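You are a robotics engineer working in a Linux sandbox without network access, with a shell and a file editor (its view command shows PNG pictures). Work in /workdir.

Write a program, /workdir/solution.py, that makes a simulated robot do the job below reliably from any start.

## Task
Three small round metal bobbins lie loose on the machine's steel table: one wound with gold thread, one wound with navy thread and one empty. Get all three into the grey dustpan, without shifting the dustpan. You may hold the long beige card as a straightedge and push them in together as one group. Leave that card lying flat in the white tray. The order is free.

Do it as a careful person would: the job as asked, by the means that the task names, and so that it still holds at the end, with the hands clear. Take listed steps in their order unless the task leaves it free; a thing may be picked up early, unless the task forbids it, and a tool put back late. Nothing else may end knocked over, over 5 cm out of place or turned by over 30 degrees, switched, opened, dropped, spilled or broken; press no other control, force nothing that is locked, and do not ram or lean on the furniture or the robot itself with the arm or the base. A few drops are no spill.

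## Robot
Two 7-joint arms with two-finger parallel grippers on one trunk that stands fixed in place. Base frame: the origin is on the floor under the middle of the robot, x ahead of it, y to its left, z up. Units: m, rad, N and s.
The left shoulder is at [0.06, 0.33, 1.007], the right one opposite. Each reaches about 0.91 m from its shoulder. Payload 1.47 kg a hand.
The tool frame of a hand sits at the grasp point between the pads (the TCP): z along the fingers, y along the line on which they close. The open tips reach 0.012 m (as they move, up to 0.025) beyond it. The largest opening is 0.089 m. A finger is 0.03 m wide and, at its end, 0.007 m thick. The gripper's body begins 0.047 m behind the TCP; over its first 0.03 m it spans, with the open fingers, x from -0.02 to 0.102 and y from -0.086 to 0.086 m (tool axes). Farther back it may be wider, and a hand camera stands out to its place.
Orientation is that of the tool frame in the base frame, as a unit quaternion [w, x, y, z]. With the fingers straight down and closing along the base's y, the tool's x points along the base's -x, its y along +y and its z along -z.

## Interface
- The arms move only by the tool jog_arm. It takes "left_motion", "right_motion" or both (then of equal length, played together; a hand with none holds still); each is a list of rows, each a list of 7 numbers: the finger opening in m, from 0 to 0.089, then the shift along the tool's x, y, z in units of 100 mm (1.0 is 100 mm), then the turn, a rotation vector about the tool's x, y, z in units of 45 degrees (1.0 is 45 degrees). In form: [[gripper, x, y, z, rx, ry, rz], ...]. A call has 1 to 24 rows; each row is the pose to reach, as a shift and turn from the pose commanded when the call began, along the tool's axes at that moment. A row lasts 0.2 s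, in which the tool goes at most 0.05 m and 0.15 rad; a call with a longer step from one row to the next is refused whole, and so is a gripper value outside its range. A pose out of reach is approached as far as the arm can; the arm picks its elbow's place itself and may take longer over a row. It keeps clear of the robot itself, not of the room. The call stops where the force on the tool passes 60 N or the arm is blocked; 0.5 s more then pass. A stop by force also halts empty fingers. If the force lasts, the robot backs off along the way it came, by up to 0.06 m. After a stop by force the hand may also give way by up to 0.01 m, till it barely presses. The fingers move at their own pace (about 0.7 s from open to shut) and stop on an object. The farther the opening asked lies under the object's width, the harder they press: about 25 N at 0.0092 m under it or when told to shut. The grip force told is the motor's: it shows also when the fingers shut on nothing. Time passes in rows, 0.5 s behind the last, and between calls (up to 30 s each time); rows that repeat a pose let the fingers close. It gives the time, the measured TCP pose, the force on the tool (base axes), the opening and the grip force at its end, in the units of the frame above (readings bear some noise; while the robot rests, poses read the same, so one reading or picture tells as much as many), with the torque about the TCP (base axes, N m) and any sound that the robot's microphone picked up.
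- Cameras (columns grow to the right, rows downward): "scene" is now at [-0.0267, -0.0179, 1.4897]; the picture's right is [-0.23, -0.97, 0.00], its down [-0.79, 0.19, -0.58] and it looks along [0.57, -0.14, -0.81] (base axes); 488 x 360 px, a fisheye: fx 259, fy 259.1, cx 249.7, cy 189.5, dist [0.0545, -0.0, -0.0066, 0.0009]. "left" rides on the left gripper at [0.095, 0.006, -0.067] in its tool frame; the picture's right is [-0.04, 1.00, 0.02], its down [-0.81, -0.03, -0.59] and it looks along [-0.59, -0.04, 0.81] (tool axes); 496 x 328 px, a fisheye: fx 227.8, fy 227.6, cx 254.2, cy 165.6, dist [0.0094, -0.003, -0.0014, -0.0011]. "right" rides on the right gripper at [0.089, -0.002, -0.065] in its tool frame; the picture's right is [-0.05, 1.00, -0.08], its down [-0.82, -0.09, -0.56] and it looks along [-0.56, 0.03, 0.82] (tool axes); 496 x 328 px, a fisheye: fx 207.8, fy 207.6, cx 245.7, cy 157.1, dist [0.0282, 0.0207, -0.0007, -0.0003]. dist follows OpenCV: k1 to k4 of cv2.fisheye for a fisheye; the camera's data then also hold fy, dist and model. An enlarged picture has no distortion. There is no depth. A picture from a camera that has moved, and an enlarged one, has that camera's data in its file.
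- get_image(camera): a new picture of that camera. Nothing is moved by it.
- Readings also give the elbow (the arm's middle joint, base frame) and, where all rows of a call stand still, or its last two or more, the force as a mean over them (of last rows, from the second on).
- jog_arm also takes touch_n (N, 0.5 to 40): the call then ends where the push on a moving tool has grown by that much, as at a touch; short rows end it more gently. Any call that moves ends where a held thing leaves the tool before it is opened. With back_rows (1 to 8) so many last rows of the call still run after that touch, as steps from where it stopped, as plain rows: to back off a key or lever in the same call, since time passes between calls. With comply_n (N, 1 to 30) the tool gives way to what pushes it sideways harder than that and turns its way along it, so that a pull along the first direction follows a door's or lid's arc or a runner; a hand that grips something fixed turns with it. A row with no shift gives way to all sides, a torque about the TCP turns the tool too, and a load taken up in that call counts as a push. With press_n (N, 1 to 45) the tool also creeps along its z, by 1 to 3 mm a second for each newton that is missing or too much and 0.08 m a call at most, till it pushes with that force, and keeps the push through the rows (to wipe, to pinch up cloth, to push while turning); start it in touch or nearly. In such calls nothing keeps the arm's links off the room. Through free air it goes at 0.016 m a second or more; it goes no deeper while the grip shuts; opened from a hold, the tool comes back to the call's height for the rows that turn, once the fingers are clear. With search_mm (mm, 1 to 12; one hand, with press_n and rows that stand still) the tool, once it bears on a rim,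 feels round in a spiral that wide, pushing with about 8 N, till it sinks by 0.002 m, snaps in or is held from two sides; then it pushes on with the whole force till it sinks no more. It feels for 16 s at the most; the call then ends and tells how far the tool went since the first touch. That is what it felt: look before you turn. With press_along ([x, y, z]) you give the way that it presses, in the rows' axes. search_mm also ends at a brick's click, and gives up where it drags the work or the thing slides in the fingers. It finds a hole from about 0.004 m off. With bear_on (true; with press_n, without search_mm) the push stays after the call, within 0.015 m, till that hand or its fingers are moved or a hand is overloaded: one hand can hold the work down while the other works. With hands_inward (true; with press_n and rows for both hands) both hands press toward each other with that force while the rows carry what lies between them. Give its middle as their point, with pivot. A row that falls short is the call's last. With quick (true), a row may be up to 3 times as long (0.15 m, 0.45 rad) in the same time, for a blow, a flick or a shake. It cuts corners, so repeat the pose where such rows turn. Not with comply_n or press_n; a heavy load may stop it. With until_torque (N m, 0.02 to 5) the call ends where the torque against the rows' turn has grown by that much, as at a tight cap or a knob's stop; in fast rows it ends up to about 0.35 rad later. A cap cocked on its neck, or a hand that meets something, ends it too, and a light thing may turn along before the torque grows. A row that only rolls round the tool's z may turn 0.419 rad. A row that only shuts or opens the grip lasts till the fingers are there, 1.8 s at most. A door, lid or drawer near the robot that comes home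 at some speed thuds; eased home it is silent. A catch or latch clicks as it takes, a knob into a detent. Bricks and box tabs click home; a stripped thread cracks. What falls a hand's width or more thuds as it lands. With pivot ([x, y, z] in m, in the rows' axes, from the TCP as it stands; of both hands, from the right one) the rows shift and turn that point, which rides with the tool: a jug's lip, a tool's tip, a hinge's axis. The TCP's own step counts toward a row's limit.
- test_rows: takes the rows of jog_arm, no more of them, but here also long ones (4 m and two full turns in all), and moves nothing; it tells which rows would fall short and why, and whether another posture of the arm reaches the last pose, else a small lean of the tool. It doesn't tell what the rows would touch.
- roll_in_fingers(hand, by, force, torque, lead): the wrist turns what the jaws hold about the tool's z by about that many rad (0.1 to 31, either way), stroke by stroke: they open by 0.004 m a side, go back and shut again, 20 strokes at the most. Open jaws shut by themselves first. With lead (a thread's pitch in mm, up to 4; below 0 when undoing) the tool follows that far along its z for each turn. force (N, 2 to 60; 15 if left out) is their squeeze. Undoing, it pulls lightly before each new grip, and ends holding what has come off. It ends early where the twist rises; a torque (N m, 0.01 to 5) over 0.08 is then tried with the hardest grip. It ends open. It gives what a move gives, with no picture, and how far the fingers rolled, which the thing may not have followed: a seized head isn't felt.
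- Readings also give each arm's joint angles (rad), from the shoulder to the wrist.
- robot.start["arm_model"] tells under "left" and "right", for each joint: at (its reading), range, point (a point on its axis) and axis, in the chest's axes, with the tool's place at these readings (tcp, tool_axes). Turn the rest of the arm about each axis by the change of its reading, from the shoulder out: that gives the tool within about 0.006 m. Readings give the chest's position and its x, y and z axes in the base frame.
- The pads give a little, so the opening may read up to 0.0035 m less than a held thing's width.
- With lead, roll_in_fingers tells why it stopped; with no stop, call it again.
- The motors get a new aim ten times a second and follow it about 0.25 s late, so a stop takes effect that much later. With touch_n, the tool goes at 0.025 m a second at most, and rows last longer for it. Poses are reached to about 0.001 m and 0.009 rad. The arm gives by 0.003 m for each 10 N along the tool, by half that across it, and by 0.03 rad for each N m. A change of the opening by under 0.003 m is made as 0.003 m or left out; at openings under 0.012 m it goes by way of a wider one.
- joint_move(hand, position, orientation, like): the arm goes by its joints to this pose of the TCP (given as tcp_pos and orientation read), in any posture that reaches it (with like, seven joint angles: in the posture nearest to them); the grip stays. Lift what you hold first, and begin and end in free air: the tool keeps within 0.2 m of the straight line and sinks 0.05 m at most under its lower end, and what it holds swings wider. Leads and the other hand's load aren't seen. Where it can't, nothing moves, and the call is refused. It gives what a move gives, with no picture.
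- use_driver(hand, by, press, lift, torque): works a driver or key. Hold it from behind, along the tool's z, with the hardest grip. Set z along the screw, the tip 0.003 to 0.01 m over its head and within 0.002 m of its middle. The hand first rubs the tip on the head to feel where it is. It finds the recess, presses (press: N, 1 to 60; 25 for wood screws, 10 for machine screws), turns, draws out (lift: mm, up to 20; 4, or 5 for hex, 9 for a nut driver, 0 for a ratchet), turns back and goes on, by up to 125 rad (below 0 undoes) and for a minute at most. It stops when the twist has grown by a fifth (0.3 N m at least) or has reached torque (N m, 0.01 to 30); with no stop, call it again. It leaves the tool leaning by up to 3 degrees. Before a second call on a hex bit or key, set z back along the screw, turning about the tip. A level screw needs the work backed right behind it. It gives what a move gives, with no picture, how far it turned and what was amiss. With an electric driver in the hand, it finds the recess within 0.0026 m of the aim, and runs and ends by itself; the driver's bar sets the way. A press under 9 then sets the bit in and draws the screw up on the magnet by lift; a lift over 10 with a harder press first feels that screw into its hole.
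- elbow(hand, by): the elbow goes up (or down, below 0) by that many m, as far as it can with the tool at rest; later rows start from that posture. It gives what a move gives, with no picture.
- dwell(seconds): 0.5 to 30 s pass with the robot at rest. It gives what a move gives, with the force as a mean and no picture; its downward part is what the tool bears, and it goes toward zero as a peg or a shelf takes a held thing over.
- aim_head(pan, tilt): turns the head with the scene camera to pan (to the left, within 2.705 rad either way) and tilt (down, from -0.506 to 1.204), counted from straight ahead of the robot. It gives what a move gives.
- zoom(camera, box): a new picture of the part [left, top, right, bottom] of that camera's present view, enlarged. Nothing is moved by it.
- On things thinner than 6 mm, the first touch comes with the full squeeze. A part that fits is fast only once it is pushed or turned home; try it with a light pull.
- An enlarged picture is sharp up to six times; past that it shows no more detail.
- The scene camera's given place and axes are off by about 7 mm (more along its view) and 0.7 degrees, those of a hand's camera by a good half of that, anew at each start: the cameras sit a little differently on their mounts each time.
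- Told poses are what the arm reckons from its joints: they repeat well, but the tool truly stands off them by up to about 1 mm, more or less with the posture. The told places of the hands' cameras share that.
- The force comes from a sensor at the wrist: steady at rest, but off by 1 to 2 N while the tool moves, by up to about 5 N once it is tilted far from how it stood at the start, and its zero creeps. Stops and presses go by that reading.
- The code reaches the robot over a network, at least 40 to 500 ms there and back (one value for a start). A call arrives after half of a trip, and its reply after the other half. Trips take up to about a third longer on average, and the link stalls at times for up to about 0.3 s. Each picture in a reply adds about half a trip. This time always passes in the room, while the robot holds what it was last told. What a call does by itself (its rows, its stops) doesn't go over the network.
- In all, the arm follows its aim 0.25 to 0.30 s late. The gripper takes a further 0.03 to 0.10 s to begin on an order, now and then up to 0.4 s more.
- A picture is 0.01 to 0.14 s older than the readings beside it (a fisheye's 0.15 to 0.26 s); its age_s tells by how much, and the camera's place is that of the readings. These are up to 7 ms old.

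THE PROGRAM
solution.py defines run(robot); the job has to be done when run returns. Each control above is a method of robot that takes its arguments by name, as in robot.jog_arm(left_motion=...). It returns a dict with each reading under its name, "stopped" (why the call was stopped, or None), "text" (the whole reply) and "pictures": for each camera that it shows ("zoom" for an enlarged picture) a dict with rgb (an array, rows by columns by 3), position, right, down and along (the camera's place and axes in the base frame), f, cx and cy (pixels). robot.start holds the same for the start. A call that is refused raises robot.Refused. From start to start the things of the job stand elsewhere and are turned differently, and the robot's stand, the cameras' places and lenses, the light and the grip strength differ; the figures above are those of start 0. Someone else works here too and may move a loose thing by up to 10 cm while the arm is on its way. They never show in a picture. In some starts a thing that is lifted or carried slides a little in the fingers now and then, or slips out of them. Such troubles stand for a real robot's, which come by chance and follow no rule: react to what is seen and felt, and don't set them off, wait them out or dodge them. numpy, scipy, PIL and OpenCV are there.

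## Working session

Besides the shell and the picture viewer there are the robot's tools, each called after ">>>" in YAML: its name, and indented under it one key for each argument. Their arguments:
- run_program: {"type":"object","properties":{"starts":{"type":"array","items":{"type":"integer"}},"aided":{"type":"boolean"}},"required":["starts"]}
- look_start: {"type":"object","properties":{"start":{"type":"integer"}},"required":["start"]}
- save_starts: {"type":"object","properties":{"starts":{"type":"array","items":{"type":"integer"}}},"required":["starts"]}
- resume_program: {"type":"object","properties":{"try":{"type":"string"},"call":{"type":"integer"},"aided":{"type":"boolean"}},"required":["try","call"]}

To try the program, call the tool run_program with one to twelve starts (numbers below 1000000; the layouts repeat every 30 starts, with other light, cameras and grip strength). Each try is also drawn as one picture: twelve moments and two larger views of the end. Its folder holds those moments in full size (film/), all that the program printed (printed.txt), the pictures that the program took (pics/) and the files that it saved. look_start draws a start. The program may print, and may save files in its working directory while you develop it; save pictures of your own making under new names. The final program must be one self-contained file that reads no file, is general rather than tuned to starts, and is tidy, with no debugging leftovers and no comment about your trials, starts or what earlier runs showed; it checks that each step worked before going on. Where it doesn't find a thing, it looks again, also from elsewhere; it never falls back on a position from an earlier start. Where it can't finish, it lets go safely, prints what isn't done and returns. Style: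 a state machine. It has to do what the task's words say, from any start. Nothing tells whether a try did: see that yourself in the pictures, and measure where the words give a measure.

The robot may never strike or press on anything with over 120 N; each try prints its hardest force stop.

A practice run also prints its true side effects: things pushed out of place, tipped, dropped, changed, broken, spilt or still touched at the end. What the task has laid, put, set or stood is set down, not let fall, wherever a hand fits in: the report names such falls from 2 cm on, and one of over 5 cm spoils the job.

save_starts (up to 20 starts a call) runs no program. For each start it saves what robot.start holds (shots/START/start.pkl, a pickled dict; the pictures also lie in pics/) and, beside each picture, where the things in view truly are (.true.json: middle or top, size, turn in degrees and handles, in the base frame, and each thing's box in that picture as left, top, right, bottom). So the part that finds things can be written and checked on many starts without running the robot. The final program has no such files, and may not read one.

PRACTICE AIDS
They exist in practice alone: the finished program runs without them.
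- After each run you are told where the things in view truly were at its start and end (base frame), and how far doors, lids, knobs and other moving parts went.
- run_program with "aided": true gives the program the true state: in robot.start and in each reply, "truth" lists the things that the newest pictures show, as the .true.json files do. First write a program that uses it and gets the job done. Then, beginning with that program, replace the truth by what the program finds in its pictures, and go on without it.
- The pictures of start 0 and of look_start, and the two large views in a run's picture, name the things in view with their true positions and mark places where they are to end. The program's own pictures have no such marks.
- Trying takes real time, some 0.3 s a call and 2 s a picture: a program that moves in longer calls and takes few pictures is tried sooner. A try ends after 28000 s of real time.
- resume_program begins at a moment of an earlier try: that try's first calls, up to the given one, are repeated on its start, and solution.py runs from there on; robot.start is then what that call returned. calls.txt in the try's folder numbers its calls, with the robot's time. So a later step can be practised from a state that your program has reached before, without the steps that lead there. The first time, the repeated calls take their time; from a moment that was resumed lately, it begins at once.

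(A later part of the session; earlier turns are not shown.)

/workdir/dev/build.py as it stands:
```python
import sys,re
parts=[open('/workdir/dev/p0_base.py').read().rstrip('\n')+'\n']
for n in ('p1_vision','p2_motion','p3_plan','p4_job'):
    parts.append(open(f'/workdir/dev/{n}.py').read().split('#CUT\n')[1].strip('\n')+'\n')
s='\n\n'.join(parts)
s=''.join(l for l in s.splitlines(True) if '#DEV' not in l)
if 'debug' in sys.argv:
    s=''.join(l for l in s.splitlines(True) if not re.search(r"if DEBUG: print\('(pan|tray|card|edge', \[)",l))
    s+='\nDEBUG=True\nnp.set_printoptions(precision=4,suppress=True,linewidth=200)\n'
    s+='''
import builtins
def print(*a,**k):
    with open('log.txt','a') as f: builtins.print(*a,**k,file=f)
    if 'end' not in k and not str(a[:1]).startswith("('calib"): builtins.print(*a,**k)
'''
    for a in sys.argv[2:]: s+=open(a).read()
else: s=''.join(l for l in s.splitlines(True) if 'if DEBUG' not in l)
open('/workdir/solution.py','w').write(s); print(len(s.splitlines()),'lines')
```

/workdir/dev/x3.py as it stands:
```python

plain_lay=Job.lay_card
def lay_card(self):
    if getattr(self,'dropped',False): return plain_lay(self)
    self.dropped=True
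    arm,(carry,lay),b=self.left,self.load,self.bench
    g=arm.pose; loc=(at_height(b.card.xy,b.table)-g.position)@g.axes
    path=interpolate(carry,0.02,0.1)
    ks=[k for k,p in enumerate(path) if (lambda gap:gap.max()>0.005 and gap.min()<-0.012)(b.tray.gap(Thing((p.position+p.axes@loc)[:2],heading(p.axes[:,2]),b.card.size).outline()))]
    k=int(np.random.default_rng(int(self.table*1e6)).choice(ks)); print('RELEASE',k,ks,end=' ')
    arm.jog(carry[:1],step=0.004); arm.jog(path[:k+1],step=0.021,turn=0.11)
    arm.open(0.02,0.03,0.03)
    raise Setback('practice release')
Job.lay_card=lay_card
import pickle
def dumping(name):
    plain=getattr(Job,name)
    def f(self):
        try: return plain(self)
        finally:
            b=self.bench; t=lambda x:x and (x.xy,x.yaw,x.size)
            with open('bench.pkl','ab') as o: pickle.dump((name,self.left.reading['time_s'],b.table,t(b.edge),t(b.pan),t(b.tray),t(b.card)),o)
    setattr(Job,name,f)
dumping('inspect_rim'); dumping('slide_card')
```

```bash
cd /workdir/dev && cat p4_job.py
```

```text
from p3_plan import *
#CUT

# ---------------------------------------------------------------- the job

TABLE_GUESS = 0.92                                          # serves only till a finger has felt the table
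HEAD_AIMS = [(-0.05, 0.81), (0.12, 0.86), (-0.2, 0.76)]
BOBBIN_VIEW, CARD_VIEW, RIM_VIEW = 0.11, 0.17, 0.2          # from how far a hand looks at them
SETBACKS_ALLOWED = 10                                       # for the bobbins, and again for the card
STEPS_ALLOWED = 120


class State(Enum):
    SURVEY = auto()
    GAUGE_TABLE = auto()
    SEARCH = auto()
    PICK_BOBBIN = auto()
    PLACE_BOBBIN = auto()
    MEASURE_CARD = auto()
    SLIDE_CARD = auto()
    TAKE_CARD = auto()
    LAY_CARD = auto()
    CHECK_CARD = auto()
    INSPECT_RIM = auto()
    LINE_UP_CARD = auto()
    PUSH_CARD_OFF_RIM = auto()
    LET_GO = auto()
    END = auto()


class Job:
    """The state machine: each state is the method of its name, and returns the next state."""

    def __init__(self, robot):
        self.robot = robot
        self.arms = {hand: Arm(robot, hand) for hand in ("right", "left")}
        self.left = self.arms["left"]
        self.bench = self.panorama = None
        self.table = None                   # its height, as felt
        self.edge_point = None              # a point of its front edge, as felt
        self.scene_shift = np.zeros(3)      # brings the head camera in line with the hand cameras
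        self.landmark = None                # a thing's place, by a hand camera, that the head camera saw elsewhere
        self.card_size = None               # as measured on the table
        self.aim = 0
        self.failures = []
        self.load = None                    # what the picking state hands on to the placing state
        self.part = "bobbins"
        self.setbacks = {"bobbins": 0, "card": 0}
        self.card_stowed = False

    def run(self):
        state = State.SURVEY
        for step in range(STEPS_ALLOWED):
            if state is State.END:
                break
            if DEBUG: print(f'\n{state.name} @{max(a.reading["time_s"] for a in self.arms.values())}', end=' ')
            try:
                state = getattr(self, state.name.lower())()
            except Setback as setback:
                print(f"{state.name}: {setback}")
                self.setbacks[self.part] += 1
                state = State.LET_GO if sum(self.setbacks.values()) <= 2 * SETBACKS_ALLOWED else State.END
        self.finish()

    def finish(self):
        try:
            self.let_go()
            self.clear_hands()
        except Setback as setback:
            print(f"The hands may not be clear: {setback}")
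        stowed = len(self.bench.bobbins) - len(self.bench.loose_bobbins()) if self.bench else 0
        if stowed < 3:
            print(f"Not done: only {stowed} of the 3 bobbins were seen in the dustpan.")
        if not self.card_stowed:
            print("Not done: the card wasn't seen lying flat in the tray.")
        if stowed == 3 and self.card_stowed:
            print("Done: the three bobbins are in the dustpan and the card lies flat in the tray.")

    # ---- moving and looking

    def travel(self, arm, pose):
        """Takes a hand to a pose in free air, with the other one out of the way."""
        for other in self.arms.values():
            if other is not arm:
                self.park(other)
        self.swing(arm, pose)

    def swing(self, arm, pose):
        """Moves by the joints, with halts nearer the robot where the direct way isn't clear."""
        self.rise(arm)
        near, far = (end.shifted([-0.09, 0, 0.03]) for end in (arm.pose, pose))
        ways = [way for way in ([pose], [far, pose], [near, pose], [near, far, pose], [arm.rest, pose])
                if all(arm.posture(halt) is not None for halt in way)]
        blocks = self.bench.furniture() if self.bench else []
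        way = max(ways, key=lambda halts: min(round(clearance(hulls(arm.sweep(halts)), blocks), 3), 0.02))
        if DEBUG and (len(way) > 1 or clearance(hulls(arm.sweep(way)), blocks) < 0.015): print('way', len(way), round(clearance(hulls(arm.sweep(way)), blocks),3), end=' ')
        for halt in way:
            arm.travel(halt)

    def rise(self, arm):
        height = (self.table or TABLE_GUESS) + SAFE_HEIGHT
        if arm.pose.position[2] < height - 0.015:
            with suppress(Shortfall):
                arm.jog([arm.pose.backed(0.045)], step=0.02)
            arm.jog([arm.pose.at_height(max(height, arm.pose.position[2]))])

    def park(self, arm):
        if distance(arm.pose.position, arm.rest.position) > 0.02:
            self.swing(arm, arm.rest)

    def clear_hands(self):
        for arm in self.arms.values():
            self.park(arm)

    def take_panorama(self):
        pan, tilt = HEAD_AIMS[self.aim % len(HEAD_AIMS)]
        self.robot.aim_head(pan=pan, tilt=tilt)
        wide = View.of(self.robot.get_image(camera="scene")["pictures"]["scene"])
        boxes = [wide.box_round(wide.position + at_height([middle, 0] + 0.25 * circle(4), 1.0) @ wide.axes)
                 for middle in (-0.645, -0.215, 0.215, 0.645)]
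        return stitch([View.of(self.robot.zoom(camera="scene", box=box)["pictures"]["zoom"]) for box in boxes])

    def read_panorama(self):
        view, table = replace(self.panorama, position=self.panorama.position + self.scene_shift), self.table or TABLE_GUESS
        bench = Bench(table, find_edge(view, table), find_pan(view, table), find_tray(view, table), self.failures)
        if not (bench.edge and bench.pan and bench.tray):
            self.aim += 1
            raise Setback("the head camera doesn't show the table's edge, the dustpan and the tray")
        bench.add_card(view)
        bench.add_bobbins(view)
        if self.landmark is not None:
            places = [block.footprint.xy for block in bench.bobbin_blocks() + bench.card_blocks()]
            error = min((self.landmark - xy for xy in places), key=np.linalg.norm, default=np.ones(2))
            if np.linalg.norm(error) < 0.04:
                self.align(bench, error)
            self.landmark = None
        self.bench = self.align(bench, np.zeros(2))

    def align(self, bench, error):
        """Shifts all that the head camera saw by its error, but keeps the table's edge where it was felt."""
        self.scene_shift[:2] += error
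        bench.bobbins = tuple(xy + error for xy in bench.bobbins)
        for thing in filter(None, (bench.edge, bench.pan, bench.tray, bench.card)):
            thing.xy = thing.xy + error
        if self.edge_point is not None:
            bench.edge.xy = bench.edge.world([bench.edge.local(self.edge_point)[0], 0])
        return bench

    def agrees(self, seen, expected):
        """Whether a hand camera sees a thing where it is expected. If not, the next survey settles why."""
        if DEBUG: print('agree', ((seen-expected)*1000).round(1), end=' ')
        if distance(seen, expected) > 0.01:
            self.landmark = seen
            return False
        self.align(self.bench, seen - expected)
        return True

    def study(self, arm, point, length, radius, find, first=(), calibrate=True):
        """The thing that find(view) makes out from close by near a point, or None. The first time, a hand looks
        from three sides, which tells its camera's error."""
        calibrated, sightings, misses = arm.camera_error is not None or not calibrate, [], 0
        for pose in [*(first if calibrated else ()), *self.bench.viewpoints(arm, point, length)]:
            self.travel(arm, pose)
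            view = arm.look(point, radius)
            thing = find(view)
            if thing and calibrated:
                return thing
            if thing:
                sightings.append((arm.pose.axes, view.position, at_height(thing.xy, point[2])))
            if len(sightings) == 3:
                return replace(thing, xy=arm.calibrate(sightings))
            misses += not thing
            if misses > 1 + len(sightings) + self.setbacks[self.part]:
                break
        return None

    def study_bobbin(self, arm, xy, first=()):
        floor = self.bench.floor(xy)

        def find(view):
            seen = [place for score, place in find_bobbins(view, floor, Thing(xy, 0.0, (0.09, 0.09))) if score > 4.5]
            return Thing(min(seen, key=lambda place: distance(place, xy))) if seen else None

        bobbin = self.study(arm, at_height(xy, floor + BOBBIN_HEIGHT), BOBBIN_VIEW, 0.07, find, first)
        if bobbin is None:
            raise Setback("the bobbin isn't where it was seen")
        return bobbin.xy

    def study_card(self, arm):
        region = Thing(self.bench.card.xy, 0.0, (0.34, 0.34))
        card = self.study(arm, at_height(region.xy, self.table + CARD_THICKNESS / 2), CARD_VIEW, 0.15,
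                          lambda view: whole(find_card(view, self.table, region)))
        if card is None:
            raise Setback("the card isn't where it was seen")
        if self.card_size is None:
            self.card_size = card.size
        return card

    def study_tray(self):
        """Measures the tray from above, and returns the view."""
        tray = self.bench.tray
        middle = at_height(tray.xy, self.table + TRAY_FLOOR)
        for turn in (0, 0.7, -0.7):
            axes = rot_z(wrap(tray.yaw + 0.7, np.pi) - 0.7 + np.pi + turn) @ rot_y(0.2) @ DOWN
            pose = Pose(middle, axes, self.left.pose.opening).backed(0.22)
            if self.left.reaches([pose]):
                self.travel(self.left, pose)
                view = self.left.look(middle + TRAY_HEIGHT * UP, 0.17)
                seen = find_tray_from_above(view, self.table, tray)
                if seen:
                    self.bench.tray = seen
                    return view
        raise Setback("the tray isn't where it was seen")

    # ---- states

    def survey(self):
        self.clear_hands()
        self.panorama = self.take_panorama()
        self.read_panorama()
        return self.next_step() if self.table else State.GAUGE_TABLE

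    def next_step(self):
        bench = self.bench
        if self.setbacks["bobbins"] < SETBACKS_ALLOWED and (bench.loose_bobbins() or len(bench.bobbins) < 3):
            self.part = "bobbins"
            return State.PICK_BOBBIN if bench.loose_bobbins() else State.SEARCH
        if self.setbacks["card"] < SETBACKS_ALLOWED:
            self.part = "card"
            if self.card_size is None:
                return State.MEASURE_CARD if bench.card else State.SEARCH
            beside_tray = bench.card and bench.tray.gap(bench.card.outline()).min() > 0.004
            return State.MEASURE_CARD if beside_tray else State.CHECK_CARD
        return State.END

    def gauge_table(self):
        arm = self.arms["right"]
        options = [[Pose.standing(spot, TABLE_GUESS + height, rot_z(-np.pi / 2) @ DOWN, 0.02)
                    for height in (0.1, 0.035, -0.04)] for spot in self.bench.bare_spots()]
        poses = cheapest(enumerate(options), arm.reaches)
        if poses is None:
            raise Setback("no bare spot of the table is in reach")
        self.travel(arm, poses[0])
        arm.jog([poses[0]] * 2 + [poses[1]])
        if not arm.feel(poses[2]):
            raise Setback("the fingers didn't meet the table")
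        self.table = arm.pose.tip_height()
        if DEBUG: print('table', round(self.table,4), end=' ')
        self.rise(arm)
        self.read_panorama()
        return self.next_step()

    def search(self):
        """Looks over the table with the hands for what the head camera doesn't show."""
        bench = self.bench
        self.aim += 1
        stations = [bench.pan.xy, *bench.edge.world([(0.13, y) for y in (-0.5, -0.3, -0.1, 0.08, 0.26)])]
        for xy in stations:
            arm, point = self.arms["left" if xy[1] > 0 else "right"], at_height(xy, self.table)
            for pose in bench.viewpoints(arm, point, 0.2)[:1]:
                self.travel(arm, pose)
                view = arm.look(point, 0.17)
                bench.add_card(view)
                bench.add_bobbins(view)
            if bench.card if self.part == "card" else bench.loose_bobbins() or len(bench.bobbins) == 3:
                return self.next_step()
        self.setbacks[self.part] += 2
        raise Setback("the card isn't to be seen" if self.part == "card" else "a bobbin isn't to be seen")

    def pick_bobbin(self):
        bench = self.bench
        for xy in sorted(bench.loose_bobbins(), key=lambda place: distance(place, bench.pan.xy)):
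            job = bench.bobbin_job(self.arms, xy)
            if job:
                break
        else:
            self.failures.clear()
            raise Setback("no hand gets at the bobbin")
        arm, (above, grip), spots = job
        if arm.camera_error is None:
            xy = max(bench.loose_bobbins(), key=lambda b: len(bench.viewpoints(arm, at_height(b, self.table), BOBBIN_VIEW)))
            return State.PICK_BOBBIN if self.agrees(self.study_bobbin(arm, xy), xy) else State.SURVEY
        seen = self.study_bobbin(arm, xy, [above])
        if not self.agrees(seen, xy):
            return State.SURVEY
        if np.abs(arm.pose.axes - above.axes).max() > 0.05:
            self.travel(arm, above)
        grip = grip.shifted(at_height(seen - xy, 0.0))
        self.failures.append(Thing(seen, heading(grip.axes[:, 0])))
        touched = arm.feel(above, grip.backed(0.02), step=0.005) or arm.feel(grip, grip.shifted(-0.008 * UP))
        if DEBUG: print('tip', round((arm.pose.tip_height()-self.table)*1000,1), end=' ')
        if not touched or arm.pose.tip_height() > bench.floor(seen) + 0.0075:
            raise Setback("the fingers didn't get down beside the bobbin")
        arm.jog([grip.shifted((arm.pose.tip_height() - grip.tip_height() + 0.003) * UP)])
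        if not 0.007 < arm.shut() < 0.032:
            raise Setback("the fingers didn't shut on the bobbin")
        if DEBUG: print('width', arm.pose.opening, arm.reading[arm.hand+'_ft_force'], end=' ')
        self.failures.pop()
        self.load = arm, seen, [[way + seen - xy for way in ways] for ways in spots]
        return State.PLACE_BOBBIN

    def place_bobbin(self):
        arm, xy, spots = self.load
        path = self.bench.bobbin_carry(arm, arm.joints, arm.pose, xy, spots)
        if path is None:
            raise Setback("there is no free way to the dustpan")
        arm.jog([arm.pose.shifted(0.006 * UP), *path], step=0.026)
        if arm.pose.opening < 0.007:
            raise Setback("the bobbin has left the fingers")
        if not arm.feel(path[-1].shifted((self.table - 0.003 - path[-1].tip_height()) * UP)):
            raise Setback("the bobbin didn't come to rest on anything")
        if DEBUG: print('set', round((arm.pose.tip_height()-self.table)*1000,1), end=' ')
        arm.open(0.032, RELEASE_OPENING)
        return State.SURVEY

    def measure_card(self):
        bench = self.bench
        in_reach = len(bench.viewpoints(self.left, at_height(bench.card.xy, self.table), CARD_VIEW)) > 3
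        card = self.study_card(self.left if in_reach else self.arms["right"])
        if not self.agrees(card.xy, bench.card.xy):
            return State.SURVEY
        self.study_tray()
        bench.card = card
        if DEBUG: print('at', (bench.edge.local(card.xy)*1000).round(1), round(np.degrees(wrap(card.yaw-bench.edge.yaw,np.pi)),1), card.size, end=' ')
        return State.TAKE_CARD if self.edge_known(card.xy) and bench.card_stowage(self.left, card) else State.SLIDE_CARD

    def slide_card(self):
        job = self.bench.card_slide(self.arms)
        if job is None:
            self.failures.clear()
            raise Setback("there is no free way for the card to the table's edge")
        arm, (above, first, *poses) = job
        if not self.edge_known(poses[-1].position):
            self.feel_edge(poses[-1].position)
            return State.SLIDE_CARD
        self.travel(arm, above)
        arm.jog([above] * 3)
        card = self.bench.card
        seen = find_card(arm.look(at_height(card.xy, self.table), 0.13), self.table, replace(card, size=(0.3, 0.3)))
        if DEBUG: print('seen', seen and ((card.local(seen.xy)*1000).round(1), round(np.degrees(wrap(seen.yaw-card.yaw,np.pi)),1), seen.size), end=' ')
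        if seen is None or card.gap(seen.outline()).max() > 0.008:
            raise Setback("the card isn't where it was seen")
        if arm.feel(first.backed(0.015), step=0.005) or not arm.feel(first.backed(-0.006)):
            raise Setback("the fingers didn't get down to the table")
        if DEBUG: print('tip', round((arm.pose.tip_height()-self.table)*1000,1), arm.hand, len(poses), 'to', (self.bench.edge.local(poses[-1].position)*1000).round(1), round(np.degrees(wrap(heading(poses[-1].axes[:,1])-self.bench.edge.yaw,np.pi))), end=' ')
        if arm.pose.tip_height() > self.table + 0.002:
            raise Setback("the fingers didn't get down astride the card")
        arm.jog([pose.at_height(arm.pose.position[2]) for pose in poses], step=0.008, turn=0.07, press_n=4.0)
        if DEBUG: print('open', arm.pose.opening, round(poses[-1].opening,4), arm.squeeze, end=' ')
        if arm.squeeze > 2.5:
            raise Setback("the card is caught between the fingers")
        return State.SURVEY

    def edge_known(self, near):
        return self.edge_point is not None and distance(self.edge_point, near) < 0.16

    def feel_edge(self, near):
        arm, edge = self.left, self.bench.edge
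        poses = self.bench.edge_probe(arm, near)
        if poses is None:
            raise Setback("the table's edge is out of reach")
        above, outside, inside = poses
        inward = rot_z(edge.yaw)[:, 0]
        self.travel(arm, above)
        arm.jog([above] * 2 + [outside.backed(0.025)], step=0.025)
        if arm.feel(outside, step=0.005) or not arm.feel(inside.shifted(0.02 * inward)):
            raise Setback("the table's edge isn't where it was seen")
        self.edge_point = (arm.pose.backed(-0.02).position + 0.015 * inward)[:2]
        if DEBUG: print('edge', (edge.local(self.edge_point)*1000).round(1), end=' ')
        self.align(self.bench, np.zeros(2))
        arm.jog([outside], step=0.015)

    def take_card(self):
        arm, card = self.left, self.bench.card
        (above, before, grip), *self.load = self.bench.card_stowage(arm, card)
        self.failures.append(card)
        self.travel(arm, above)
        arm.jog([above] * 2 + [before], step=0.025, turn=0.1)
        if arm.feel(grip, step=0.004):
            raise Setback("the fingers met something on their way round the card")
        if not 0.001 < arm.shut() < 0.007:
            raise Setback("the fingers didn't shut on the card")
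        self.failures.pop()
        return State.LAY_CARD

    def lay_card(self):
        arm, (carry, lay) = self.left, self.load
        arm.jog(carry[:1], step=0.004)
        arm.jog(carry[1:], step=0.02, turn=0.1)
        if DEBUG: self.robot.get_image(camera='left')
        for _ in range(4):
            if arm.pose.opening < 0.001:
                raise Setback("the card has left the fingers")
            hover, unloaded = arm.pose, arm.torque
            arm.feel(lay[0], step=0.004)
            if DEBUG: print('down', ((arm.pose.position-lay[0].position)*1000).round(1), (arm.torque-unloaded).round(2), end=' ')
            if arm.pose.position[2] < lay[0].position[2] + 0.02:
                break
            lengthwise = lay[0].axes[:, 0]      # an end has met the rim, and the torque tells which
            aside = 0.012 * np.sign(np.cross(arm.torque - unloaded, UP) @ lengthwise) * lengthwise
            lay = [pose.shifted(aside) for pose in lay]
            arm.jog([hover, hover.shifted(aside)], step=0.01)
        arm.open(0.013, 0.02, 0.027, 0.034, 0.041, 0.048, 0.055)
        if arm.feel(*lay[1:], step=0.005):
            raise Setback("the fingers met something as they let the card down")
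        return State.SURVEY

    def check_card(self):
        bench = self.bench
        view = self.study_tray()
        card = find_card(view, self.table + TRAY_FLOOR, replace(bench.tray, size=(0.4, 0.4)))
        if DEBUG and card: print('gap', bench.tray.gap(card.outline()).max().round(4), end=' ')
        self.card_stowed = (card is not None and np.abs(card.size - self.card_size).max() < 0.008
                            and bench.tray.gap(card.outline()).max() < -TRAY_WALL)
        bench.card = bench.card or card
        return State.END if self.card_stowed else State.INSPECT_RIM if bench.card else State.SEARCH

    def inspect_rim(self):
        """Finds out how a card lies that is neither clearly in the tray nor clearly beside it."""
        bench, region = self.bench, Thing(self.bench.card.xy, 0.0, (0.42, 0.42))
        self.setbacks["card"] += 0.5
        found = self.study(self.left, at_height(region.xy, self.table + TRAY_HEIGHT), RIM_VIEW, 0.18,
                           lambda view: find_leaning_card(view, self.table, bench.tray, self.card_size, region),
                           calibrate=False)
        if found is None:
            raise Setback("the card isn't where it was seen")
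        bench.card, rim = replace(found[0], size=self.card_size), found[1]
        if rim is None:
            self.card_stowed = bench.tray.gap(bench.card.outline()).max() < 0.012
            return State.END if self.card_stowed else State.MEASURE_CARD
        push = bench.card_push(self.left, bench.card, rim)
        if bench.leans_in(rim) and not (push and bench.card_landing(bench.card, rim)[0] > -0.002):
            self.load = bench.card_lineup(self.left, bench.card, rim)
            if self.load:
                return State.LINE_UP_CARD
        if push is None:
            raise Setback("the fingers can't get at the card on the tray's rim")
        self.load = push
        return State.PUSH_CARD_OFF_RIM

    def line_up_card(self):
        arm, (above, first, *poses) = self.left, self.load
        self.travel(arm, above)
        arm.jog([above] * 3 + [first.at_height(above.position[2])])
        if arm.feel(first, step=0.005) or arm.jog(poses, step=0.005, turn=0.07, touch_n=TOUCH):
            raise Setback("the fingers met something as they lined the card up")
        return State.SURVEY

    def push_card_off_rim(self):
        arm, (above, top, behind, *stroke) = self.left, self.load
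        self.travel(arm, above)
        arm.jog([above] * 4 + [top.backed(0.02)], step=0.015)
        if not arm.feel(top.backed(-0.008)) or abs(arm.pose.position[2] - top.position[2]) > 0.006:
            raise Setback("the tray's rim isn't where it was seen")
        lift = arm.pose.position[2] - top.position[2] + 0.0012
        if DEBUG: print('rim', round((arm.pose.tip_height()-self.table)*1000,1), end=' ')
        arm.jog([above, behind], step=0.02)
        if arm.feel(stroke[0].shifted(lift * UP), step=0.005):
            raise Setback("the fingers didn't get down behind the card")
        arm.jog([pose.shifted(lift * UP) for pose in stroke[1:]], step=0.02)
        return State.SURVEY

    def let_go(self):
        """Sets down what a hand still holds, or what is caught between its fingers."""
        for arm in self.arms.values():
            if arm.holding or arm.squeeze > 2.5:
                if arm.pose.opening > 0.001:
                    arm.feel(arm.pose.at_height(self.table))
                arm.open(arm.pose.opening + 0.01, max(arm.pose.opening + 0.012, RELEASE_OPENING))
        return State.SURVEY


def run(robot):
    Job(robot).run()
#CUT
```

```bash
cd /workdir/dev && cat p0_base.py p2_motion.py
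```

```text
from contextlib import suppress
from dataclasses import dataclass, replace
from enum import Enum, auto
from itertools import product

import cv2
import numpy as np
from scipy import ndimage
from scipy.optimize import minimize
from scipy.spatial.transform import Rotation

UP = np.array([0.0, 0.0, 1.0])


# ---------------------------------------------------------------- geometry

def rot_y(angle):
    c, s = np.cos(angle), np.sin(angle)
    return np.array([[c, 0, s], [0, 1, 0], [-s, 0, c]])


def rot_z(angle):
    c, s = np.cos(angle), np.sin(angle)
    return np.array([[c, -s, 0], [s, c, 0], [0, 0, 1]])


def wrap(angle, period=2 * np.pi):
    return (angle + period / 2) % period - period / 2


def heading(vector):
    return float(np.arctan2(vector[1], vector[0]))


def distance(a, b):
    return np.linalg.norm(np.asarray(a)[..., :2] - np.asarray(b)[..., :2], axis=-1)


def at_height(xy, z):
    xy = np.asarray(xy, float)[..., :2]
    return np.concatenate([xy, np.broadcast_to(z, xy.shape[:-1])[..., None]], -1)


def circle(count):
    angles = np.arange(count) * 2 * np.pi / count
    return np.stack([np.cos(angles), np.sin(angles)], -1)


def grid(xs, ys):
    return np.stack(np.meshgrid(xs, ys, indexing="ij"), -1)


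UNIT_OUTLINE = circle(64) / np.abs(circle(64)).max(-1, keepdims=True) / 2


@dataclass
class Thing:
    """A frame on the table, with a footprint of the given size round its origin."""
    xy: np.ndarray
    yaw: float = 0.0
    size: tuple = (0.0, 0.0)

    def world(self, local):
        return np.asarray(local, float)[..., :2] @ rot_z(self.yaw)[:2, :2].T + self.xy

    def local(self, world):
        return (np.asarray(world, float)[..., :2] - self.xy) @ rot_z(self.yaw)[:2, :2]

    def gap(self, world):
        """Distance from the footprint, negative inside it."""
        beyond = np.abs(self.local(world)) - np.asarray(self.size) / 2
        return np.linalg.norm(np.maximum(beyond, 0), axis=-1) + np.minimum(beyond.max(-1), 0)

    def part(self, local, size, yaw=0.0):
        return Thing(self.world(local), self.yaw + yaw, size)

    def ahead(self):
        return rot_z(self.yaw)[:2, 0]

    def outline(self):
        return self.world(UNIT_OUTLINE * self.size)


# ---------------------------------------------------------------- pictures

@dataclass
class View:
    """A picture with its camera; axes holds the picture's right, down and along as rows."""
    rgb: np.ndarray
    position: np.ndarray
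    axes: np.ndarray
    focal: np.ndarray
    centre: np.ndarray
    fisheye: np.ndarray = None

    @classmethod
    def of(cls, picture):
        return cls(np.asarray(picture["rgb"], np.float32), np.array(picture["position"], float),
                   np.array([picture[k] for k in ("right", "down", "along")], float),
                   np.array([picture["f"], picture.get("fy", picture["f"])], float),
                   np.array([picture["cx"], picture["cy"]], float),
                   picture["dist"] if picture.get("model") == "fisheye" else None)

    def pixels(self, points):
        cam = (np.asarray(points) - self.position) @ self.axes.T
        if self.fisheye is None:
            scale = 1 / np.maximum(cam[..., 2:], 1e-4)
        else:
            radius = np.maximum(np.linalg.norm(cam[..., :2], axis=-1, keepdims=True), 1e-9)
            angle = np.minimum(np.arctan2(radius, cam[..., 2:]), 1.5)
            scale = angle * np.polyval([*self.fisheye[::-1], 1], angle ** 2) / radius
        return cam[..., :2] * scale * self.focal + self.centre

    def points(self, uv, z):
        """Where the rays through pixels of an undistorted picture meet the level z."""
        rays = at_height((np.asarray(uv, float) - self.centre) / self.focal, 1.0) @ self.axes
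        return self.position + rays * (z - self.position[2]) / np.minimum(rays[..., 2:], -1e-3)

    def shows(self, points, border=2):
        uv = self.pixels(points)
        return ((uv >= border) & (uv <= np.array(self.rgb.shape[1::-1]) - 1 - border)).all(-1)

    def sample(self, image, points):
        """Values of an image of this view at an array (rows, columns, 3) of points."""
        uv = self.pixels(points).astype(np.float32)
        return cv2.remap(image, uv, None, cv2.INTER_LINEAR, borderMode=cv2.BORDER_REPLICATE)

    def tone(self, blur=0.0):
        """Logarithmic brightness, so that contrasts don't depend on the exposure."""
        grey = self.rgb.mean(-1)
        return np.log((cv2.GaussianBlur(grey, (0, 0), blur) if blur else grey) + 12)

    def sloped(self, origin, gradient):
        """The view with heights counted from a slope through the origin, so that this slope counts as level."""
        return replace(self, position=self.position - (self.position[:2] - origin) @ gradient * UP,
                       axes=self.axes @ (np.eye(3) + np.outer(UP, at_height(gradient, 0.0))))

    def box_round(self, points):
        uv = np.clip(self.pixels(points), 0, self.rgb.shape[1::-1])
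        return [int(v) for v in (*uv.min(0), *uv.max(0))]


def stitch(tiles):
    """Blends enlargements taken by one resting camera into one wide picture."""
    focal, half = 950.0, np.array([1000, 280])
    rays = (grid(np.arange(2 * half[1]), np.arange(2 * half[0]))[..., ::-1] - half) / focal
    total = np.zeros((*rays.shape[:2], 3), np.float32)
    weights = np.full((*rays.shape[:2], 1), 1e-6, np.float32)
    for tile in tiles:
        uv = (rays * tile.focal + tile.centre).astype(np.float32)
        rgb = cv2.remap(tile.rgb, uv, None, cv2.INTER_CUBIC, borderMode=cv2.BORDER_REPLICATE)
        inset = np.minimum(uv, np.array(tile.rgb.shape[1::-1], np.float32) - 1 - uv).min(-1, keepdims=True)
        weight = np.where(inset > 1, inset, 1 / (2 - np.minimum(inset, 1)))
        total += weight * rgb
        weights += weight
    return View(np.maximum(total / weights, 0), tiles[0].position, tiles[0].axes, np.array([focal, focal]), half)
from p1_vision import *
#CUT

# ---------------------------------------------------------------- the arms

DOWN = np.diag([-1.0, 1.0, -1.0])                               # fingers down, closing along y
LEVEL = np.array([[0.0, 0, 1], [-1, 0, 0], [0, -1, 0]])         # fingers along x, one over the other
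SAFE_HEIGHT = 0.12                                              # of the TCP over the table, for moves by the joints
TOUCH = 3.0


class Setback(Exception):
    """A step didn't work out."""


class Shortfall(Setback):
    """A hand didn't get all the way to its aim."""


def tip_reach(opening):
    """How far the fingertips stand beyond the TCP."""
    return np.interp(opening, [0.025, 0.04, 0.06, 0.089], [0.024, 0.023, 0.020, 0.012])


@dataclass
class Pose:
    position: np.ndarray
    axes: np.ndarray
    opening: float

    @classmethod
    def standing(cls, xy, z, axes, opening):
        """The pose with the fingertips round xy and their lowest corner at the height z."""
        tips = at_height(xy, z + 0.015 * abs(axes[2, 0]))
        return cls(tips - tip_reach(opening) * axes[:, 2], axes, opening)

    def shifted(self, vector):
        return replace(self, position=self.position + vector)

    def backed(self, length):
        return self.shifted(-length * self.axes[:, 2])

    def at_height(self, z):
        return replace(self, position=at_height(self.position, z))

    def tip_height(self):
        return self.position[2] + tip_reach(self.opening) * self.axes[2, 2] - 0.015 * abs(self.axes[2, 0])

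    def hull(self):
        """Points on the outside of the fingers, the gripper's body, its camera and the wrist."""
        half, tip = self.opening / 2, tip_reach(self.opening)
        profile = [(half, tip), (half + 0.007, tip), (half + 0.012, tip - 0.02), (half + 0.02, tip - 0.04)]
        points = [(x, side * y, z) for x in (-0.015, 0, 0.015) for side in (-1, 1) for y, z in profile]
        points += [(x, y * (half + 0.042), z) for y in np.linspace(-1, 1, 7)
                   for z, xs in ((-0.047, np.linspace(-0.02, 0.102, 7)), (-0.11, (-0.04, 0.04))) for x in xs]
        points += [(0.115, y, z) for y in (-0.03, 0.03) for z in (-0.07, -0.11)]
        points += [(x, y, z) for x, y in 0.05 * circle(8) for z in (-0.16, -0.21, -0.26)]
        return np.array(points) @ self.axes.T + self.position


def interpolate(poses, step, turn=0.12):
    """The poses after the first one, with so many between them that none is over step or turn from the last."""
    result = []
    for a, b in zip(poses, poses[1:]):
        shift, twist = b.position - a.position, Rotation.from_matrix(a.axes.T @ b.axes).as_rotvec()
        count = 1 + int(max(np.linalg.norm(shift) / step, np.linalg.norm(twist) / turn))
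        result += [Pose(a.position + k * shift, a.axes @ Rotation.from_rotvec(k * twist).as_matrix(), b.opening)
                   for k in np.arange(1, count + 1) / count]
    return result


class Chain:
    """The kinematics of one arm, in the base frame."""

    def __init__(self, start, hand):
        model, chest, origin = start["arm_model"][hand], np.array(start["chest axes"]), start["chest position"]
        self.zero, self.limits = np.array(model["at"]), np.array(model["range"]).T
        self.points, self.axes = np.array(model["point"]) @ chest + origin, np.array(model["axis"]) @ chest
        self.axes /= np.linalg.norm(self.axes, axis=1, keepdims=True)
        self.tcp, self.tool = np.array(model["tcp"]) @ chest + origin, (np.array(model["tool_axes"]) @ chest).T

    def forward(self, joints):
        """The tool's position and axes, and the Jacobian."""
        turn, shift, points, axes = np.eye(3), np.zeros(3), [], []
        turns = Rotation.from_rotvec(self.axes * (joints - self.zero)[:, None]).as_matrix()
        for point, axis, own in zip(self.points, self.axes, turns):
            points.append(turn @ point + shift)
            axes.append(turn @ axis)
            turn, shift = turn @ own, shift + turn @ (point - own @ point)
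        position = turn @ self.tcp + shift
        return position, turn @ self.tool, np.hstack([np.cross(axes, position - points), 0.3 * np.array(axes)]).T

    def solve(self, pose, joints, upright=False):
        """Joint angles near the given ones that reach the pose with the elbow bent and the wrist off its stops, or None."""
        joints = np.array(joints, float)
        for attempt in range(40):
            position, axes, jacobian = self.forward(joints)
            error = np.r_[pose.position - position, 0.3 * Rotation.from_matrix(pose.axes @ axes.T).as_rotvec()]
            settling = upright and attempt < 10
            if np.linalg.norm(error) < 5e-4 and not settling:
                return joints if joints[3] > 0.7 and np.abs(joints[4::2]).max() < 2.92 else None
            inverse = jacobian.T @ np.linalg.inv(jacobian @ jacobian.T + 1e-4 * np.eye(6))
            wish = -0.7 * settling * joints * (np.arange(7) == 2)
            change = inverse @ (error - jacobian @ wish) + wish
            joints = np.clip(joints + change / max(1, np.abs(change).max() / 0.4), *(self.limits + [[0.12], [-0.12]]))
        return None

    def follow(self, joints, poses):
        """The joint angles after jogging through the poses from the given ones, or None."""
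        for pose in interpolate([Pose(*self.forward(joints)[:2], 0.0), *poses], 0.025, 0.1):
            before, joints = joints, self.solve(pose, joints)
            if joints is None or np.abs(joints - before).max() > 0.6:
                return None
        return joints


class Arm:
    def __init__(self, robot, hand):
        self.robot, self.hand, self.reading = robot, hand, dict(robot.start)
        self.side = 1 if hand == "left" else -1
        self.chain = Chain(robot.start, hand)
        self.rest = Pose(np.array([0.27, 0.59 * self.side, 1.2]), rot_z(2.05 * self.side) @ DOWN, 0.05)
        self.holding = False
        self.camera_error = None                                # of the camera's told place, in the tool frame
        camera, pose = View.of(robot.start["pictures"][hand]), self.pose
        self.camera = replace(camera, position=(camera.position - pose.position) @ pose.axes,
                              axes=camera.axes @ pose.axes)

    @property
    def pose(self):
        axes = Rotation.from_quat(np.roll(self.reading[f"{self.hand}_orientation"], -1)).as_matrix()
        return Pose(np.array(self.reading[f"{self.hand}_tcp_pos"]), axes, self.reading[f"{self.hand}_opening"])

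    @property
    def joints(self):
        return np.array(self.reading[f"{self.hand}_joint angles"])

    @property
    def torque(self):
        return np.array(self.reading[f"{self.hand}_torque"])

    @property
    def squeeze(self):
        return self.reading[f"{self.hand}_grasp_force"]

    def call(self, control, **arguments):
        try:
            reply = getattr(self.robot, control)(**arguments)
        except self.robot.Refused as refusal:
            raise Setback(f"{control} was refused: {refusal}") from None
        self.reading.update(reply)
        return reply

    def posture(self, pose):
        """Joint angles for the pose with the elbow up, from which jogs stay off the joints' limits, or None."""
        bearing = heading(pose.position - self.chain.points[1])
        if pose.axes[2, 2] > -0.7:
            seed = [1.2, 0.4, 0, 2.1, -1.3, 1.8, 1.05]
        else:
            seed = [-self.side * bearing, 0.4, 0, 1.5, 0, 1.3, wrap(self.side * (heading(pose.axes[:, 0]) - bearing))]
        return self.chain.solve(pose, seed, upright=True)

    def reaches(self, poses):
        """Whether the arm can travel to the first pose and jog on through the others."""
        joints = self.posture(poses[0])
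        return joints is not None and self.chain.follow(joints, poses) is not None

    def sweep(self, poses):
        """The hand's poses on its way through the given ones by the joints."""
        postures = [self.joints, *map(self.posture, poses)]
        return [Pose(*self.chain.forward(joints)[:2], self.pose.opening)
                for a, b in zip(postures, postures[1:]) for joints in np.linspace(a, b, 25)]

    def travel(self, pose, retries=2):
        """Moves by the joints; where the robot finds no way, it tries again from a little higher."""
        orientation = np.roll(Rotation.from_matrix(pose.axes).as_quat(), 1)
        try:
            reply = self.call("joint_move", hand=self.hand, position=pose.position.tolist(),
                              orientation=orientation.tolist(), like=self.posture(pose).tolist())
        except Setback:
            if not retries:
                raise
            if DEBUG: print('joint_move refused; again')
            self.jog([self.pose.shifted([-0.01, 0, 0.03])])
            return self.travel(pose, retries - 1)
        if reply["stopped"]:
            raise Setback(reply["stopped"])

    def jog(self, poses, step=0.035, turn=0.12, **options):
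        """Moves through the poses on straight lines. Returns whether a touch that was asked for ended the move."""
        path = interpolate([self.pose, *poses], step, turn)
        for first in range(0, len(path), 24):
            part, base = path[first:first + 24], self.pose
            rows = [np.r_[0.0 if self.holding else np.clip(pose.opening, 0, 0.089),
                          (pose.position - base.position) @ base.axes / 0.1,
                          Rotation.from_matrix(base.axes.T @ pose.axes).as_rotvec() / (np.pi / 4)].tolist()
                    for pose in part]
            stopped = self.call("jog_arm", **{f"{self.hand}_motion": rows}, **options)["stopped"]
            if stopped and "as much as was asked" in stopped:
                return True
            if stopped:
                raise Setback(stopped)
            miss = (self.pose.position - part[-1].position) * [1, 1, "press_n" not in options]
            if np.linalg.norm(miss) > 0.008 or np.abs(self.pose.axes - part[-1].axes).max() > 0.06:
                raise Shortfall(f"the {self.hand} hand fell short of its aim")
        return False

    def feel(self, *poses, step=0.003):
        return self.jog(poses, step, 0.03, touch_n=TOUCH)

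    def shut(self):
        """Shuts the fingers and returns the width that stays between them."""
        self.holding = True
        self.jog([self.pose] * 3)
        return self.pose.opening

    def open(self, *openings):
        self.holding = False
        self.jog([replace(self.pose, opening=opening) for opening in openings])

    def look(self, centre, radius):
        """An enlarged picture of a level disc, with the camera's place corrected as far as it is known."""
        pose = self.pose
        camera = replace(self.camera, position=pose.position + pose.axes @ self.camera.position,
                         axes=self.camera.axes @ pose.axes.T)
        box = camera.box_round(centre + at_height(radius * circle(12), 0.0))
        view = View.of(self.call("zoom", camera=self.hand, box=box)["pictures"]["zoom"])
        if self.camera_error is not None:
            view.position -= pose.axes @ self.camera_error
        return view

    def calibrate(self, sightings):
        """Works out the camera's error from (tool axes, camera's place, point seen) of one point, seen from
        several sides. Returns where the point is."""
        blocks = []
        for axes, camera, point in sightings:
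            ray = point - camera
            blocks.append(np.c_[np.eye(2), np.c_[np.eye(2), -ray[:2] / ray[2]] @ axes])
        system = np.vstack([*blocks, 0.15 * np.eye(5)[2:]])
        seen = np.concatenate([*(point[:2] for _, _, point in sightings), np.zeros(3)])
        solution = np.linalg.lstsq(system, seen, rcond=None)[0]
        if DEBUG: print('calib', self.hand, (solution*1000).round(1), ((system @ solution - seen)*1000).round(1)[:-3])
        if np.abs(system @ solution - seen)[:-3].max() > 0.004:
            raise Setback("the thing wasn't in the same place in all pictures")
        self.camera_error = solution[2:]
        return solution[:2]
#CUT
```

```bash
cd /workdir/dev && export OMP_NUM_THREADS=1 && python3 build.py debug x3.py && cat t14.py
```

```text
1606 lines
from t2 import *
import p1_vision,re
p1_vision.DEBUG=True
for r,ns,tray,size,tr in (('019_start98',(150,152,170,187),38,(0.072,0.2035),'.633 .173 52'),('019_start66',(191,193,210,225),36,(0.07,0.1925),''),('018_start65',(183,185,200),35,(0.0625,0.203),''),('019_start69',(180,),39,(0.064,0.2025),'')):
    z=float(re.search(r'table ([0-9.]+)',open(f'/workdir/runs/{r}/log.txt').read())[1]); b,L,R=mk(tray); b.table=z; b.bobbins=()
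    for n in ns:
        v=View.of(pic(f'/workdir/runs/{r}/pics/{n:03d}_zoom.png')); t0=time.time()
        f=find_leaning_card(v,z,b.tray,np.array(size),Thing(v.points(np.array(v.rgb.shape[1::-1])/2,z)[:2],0,(0.42,0.42)))
        print('\n  ',r,n,round(time.time()-t0,1),end=' ')
        if f and f[1]:
            c=replace(f[0],size=np.array(size)); print(b.leans_in(f[1]),b.card_landing(c,f[1]),bool(b.card_push(L,c,f[1])),end=' '); t0=time.time()
            if b.leans_in(f[1]):
                p=b.card_lineup(L,c,f[1]); print(round(time.time()-t0,1),p and [(q.position[:2].round(3),round(np.degrees(wrap(heading(q.axes[:,1]),np.pi)))) for q in (p[1],p[-1])],end='')
        print()
```

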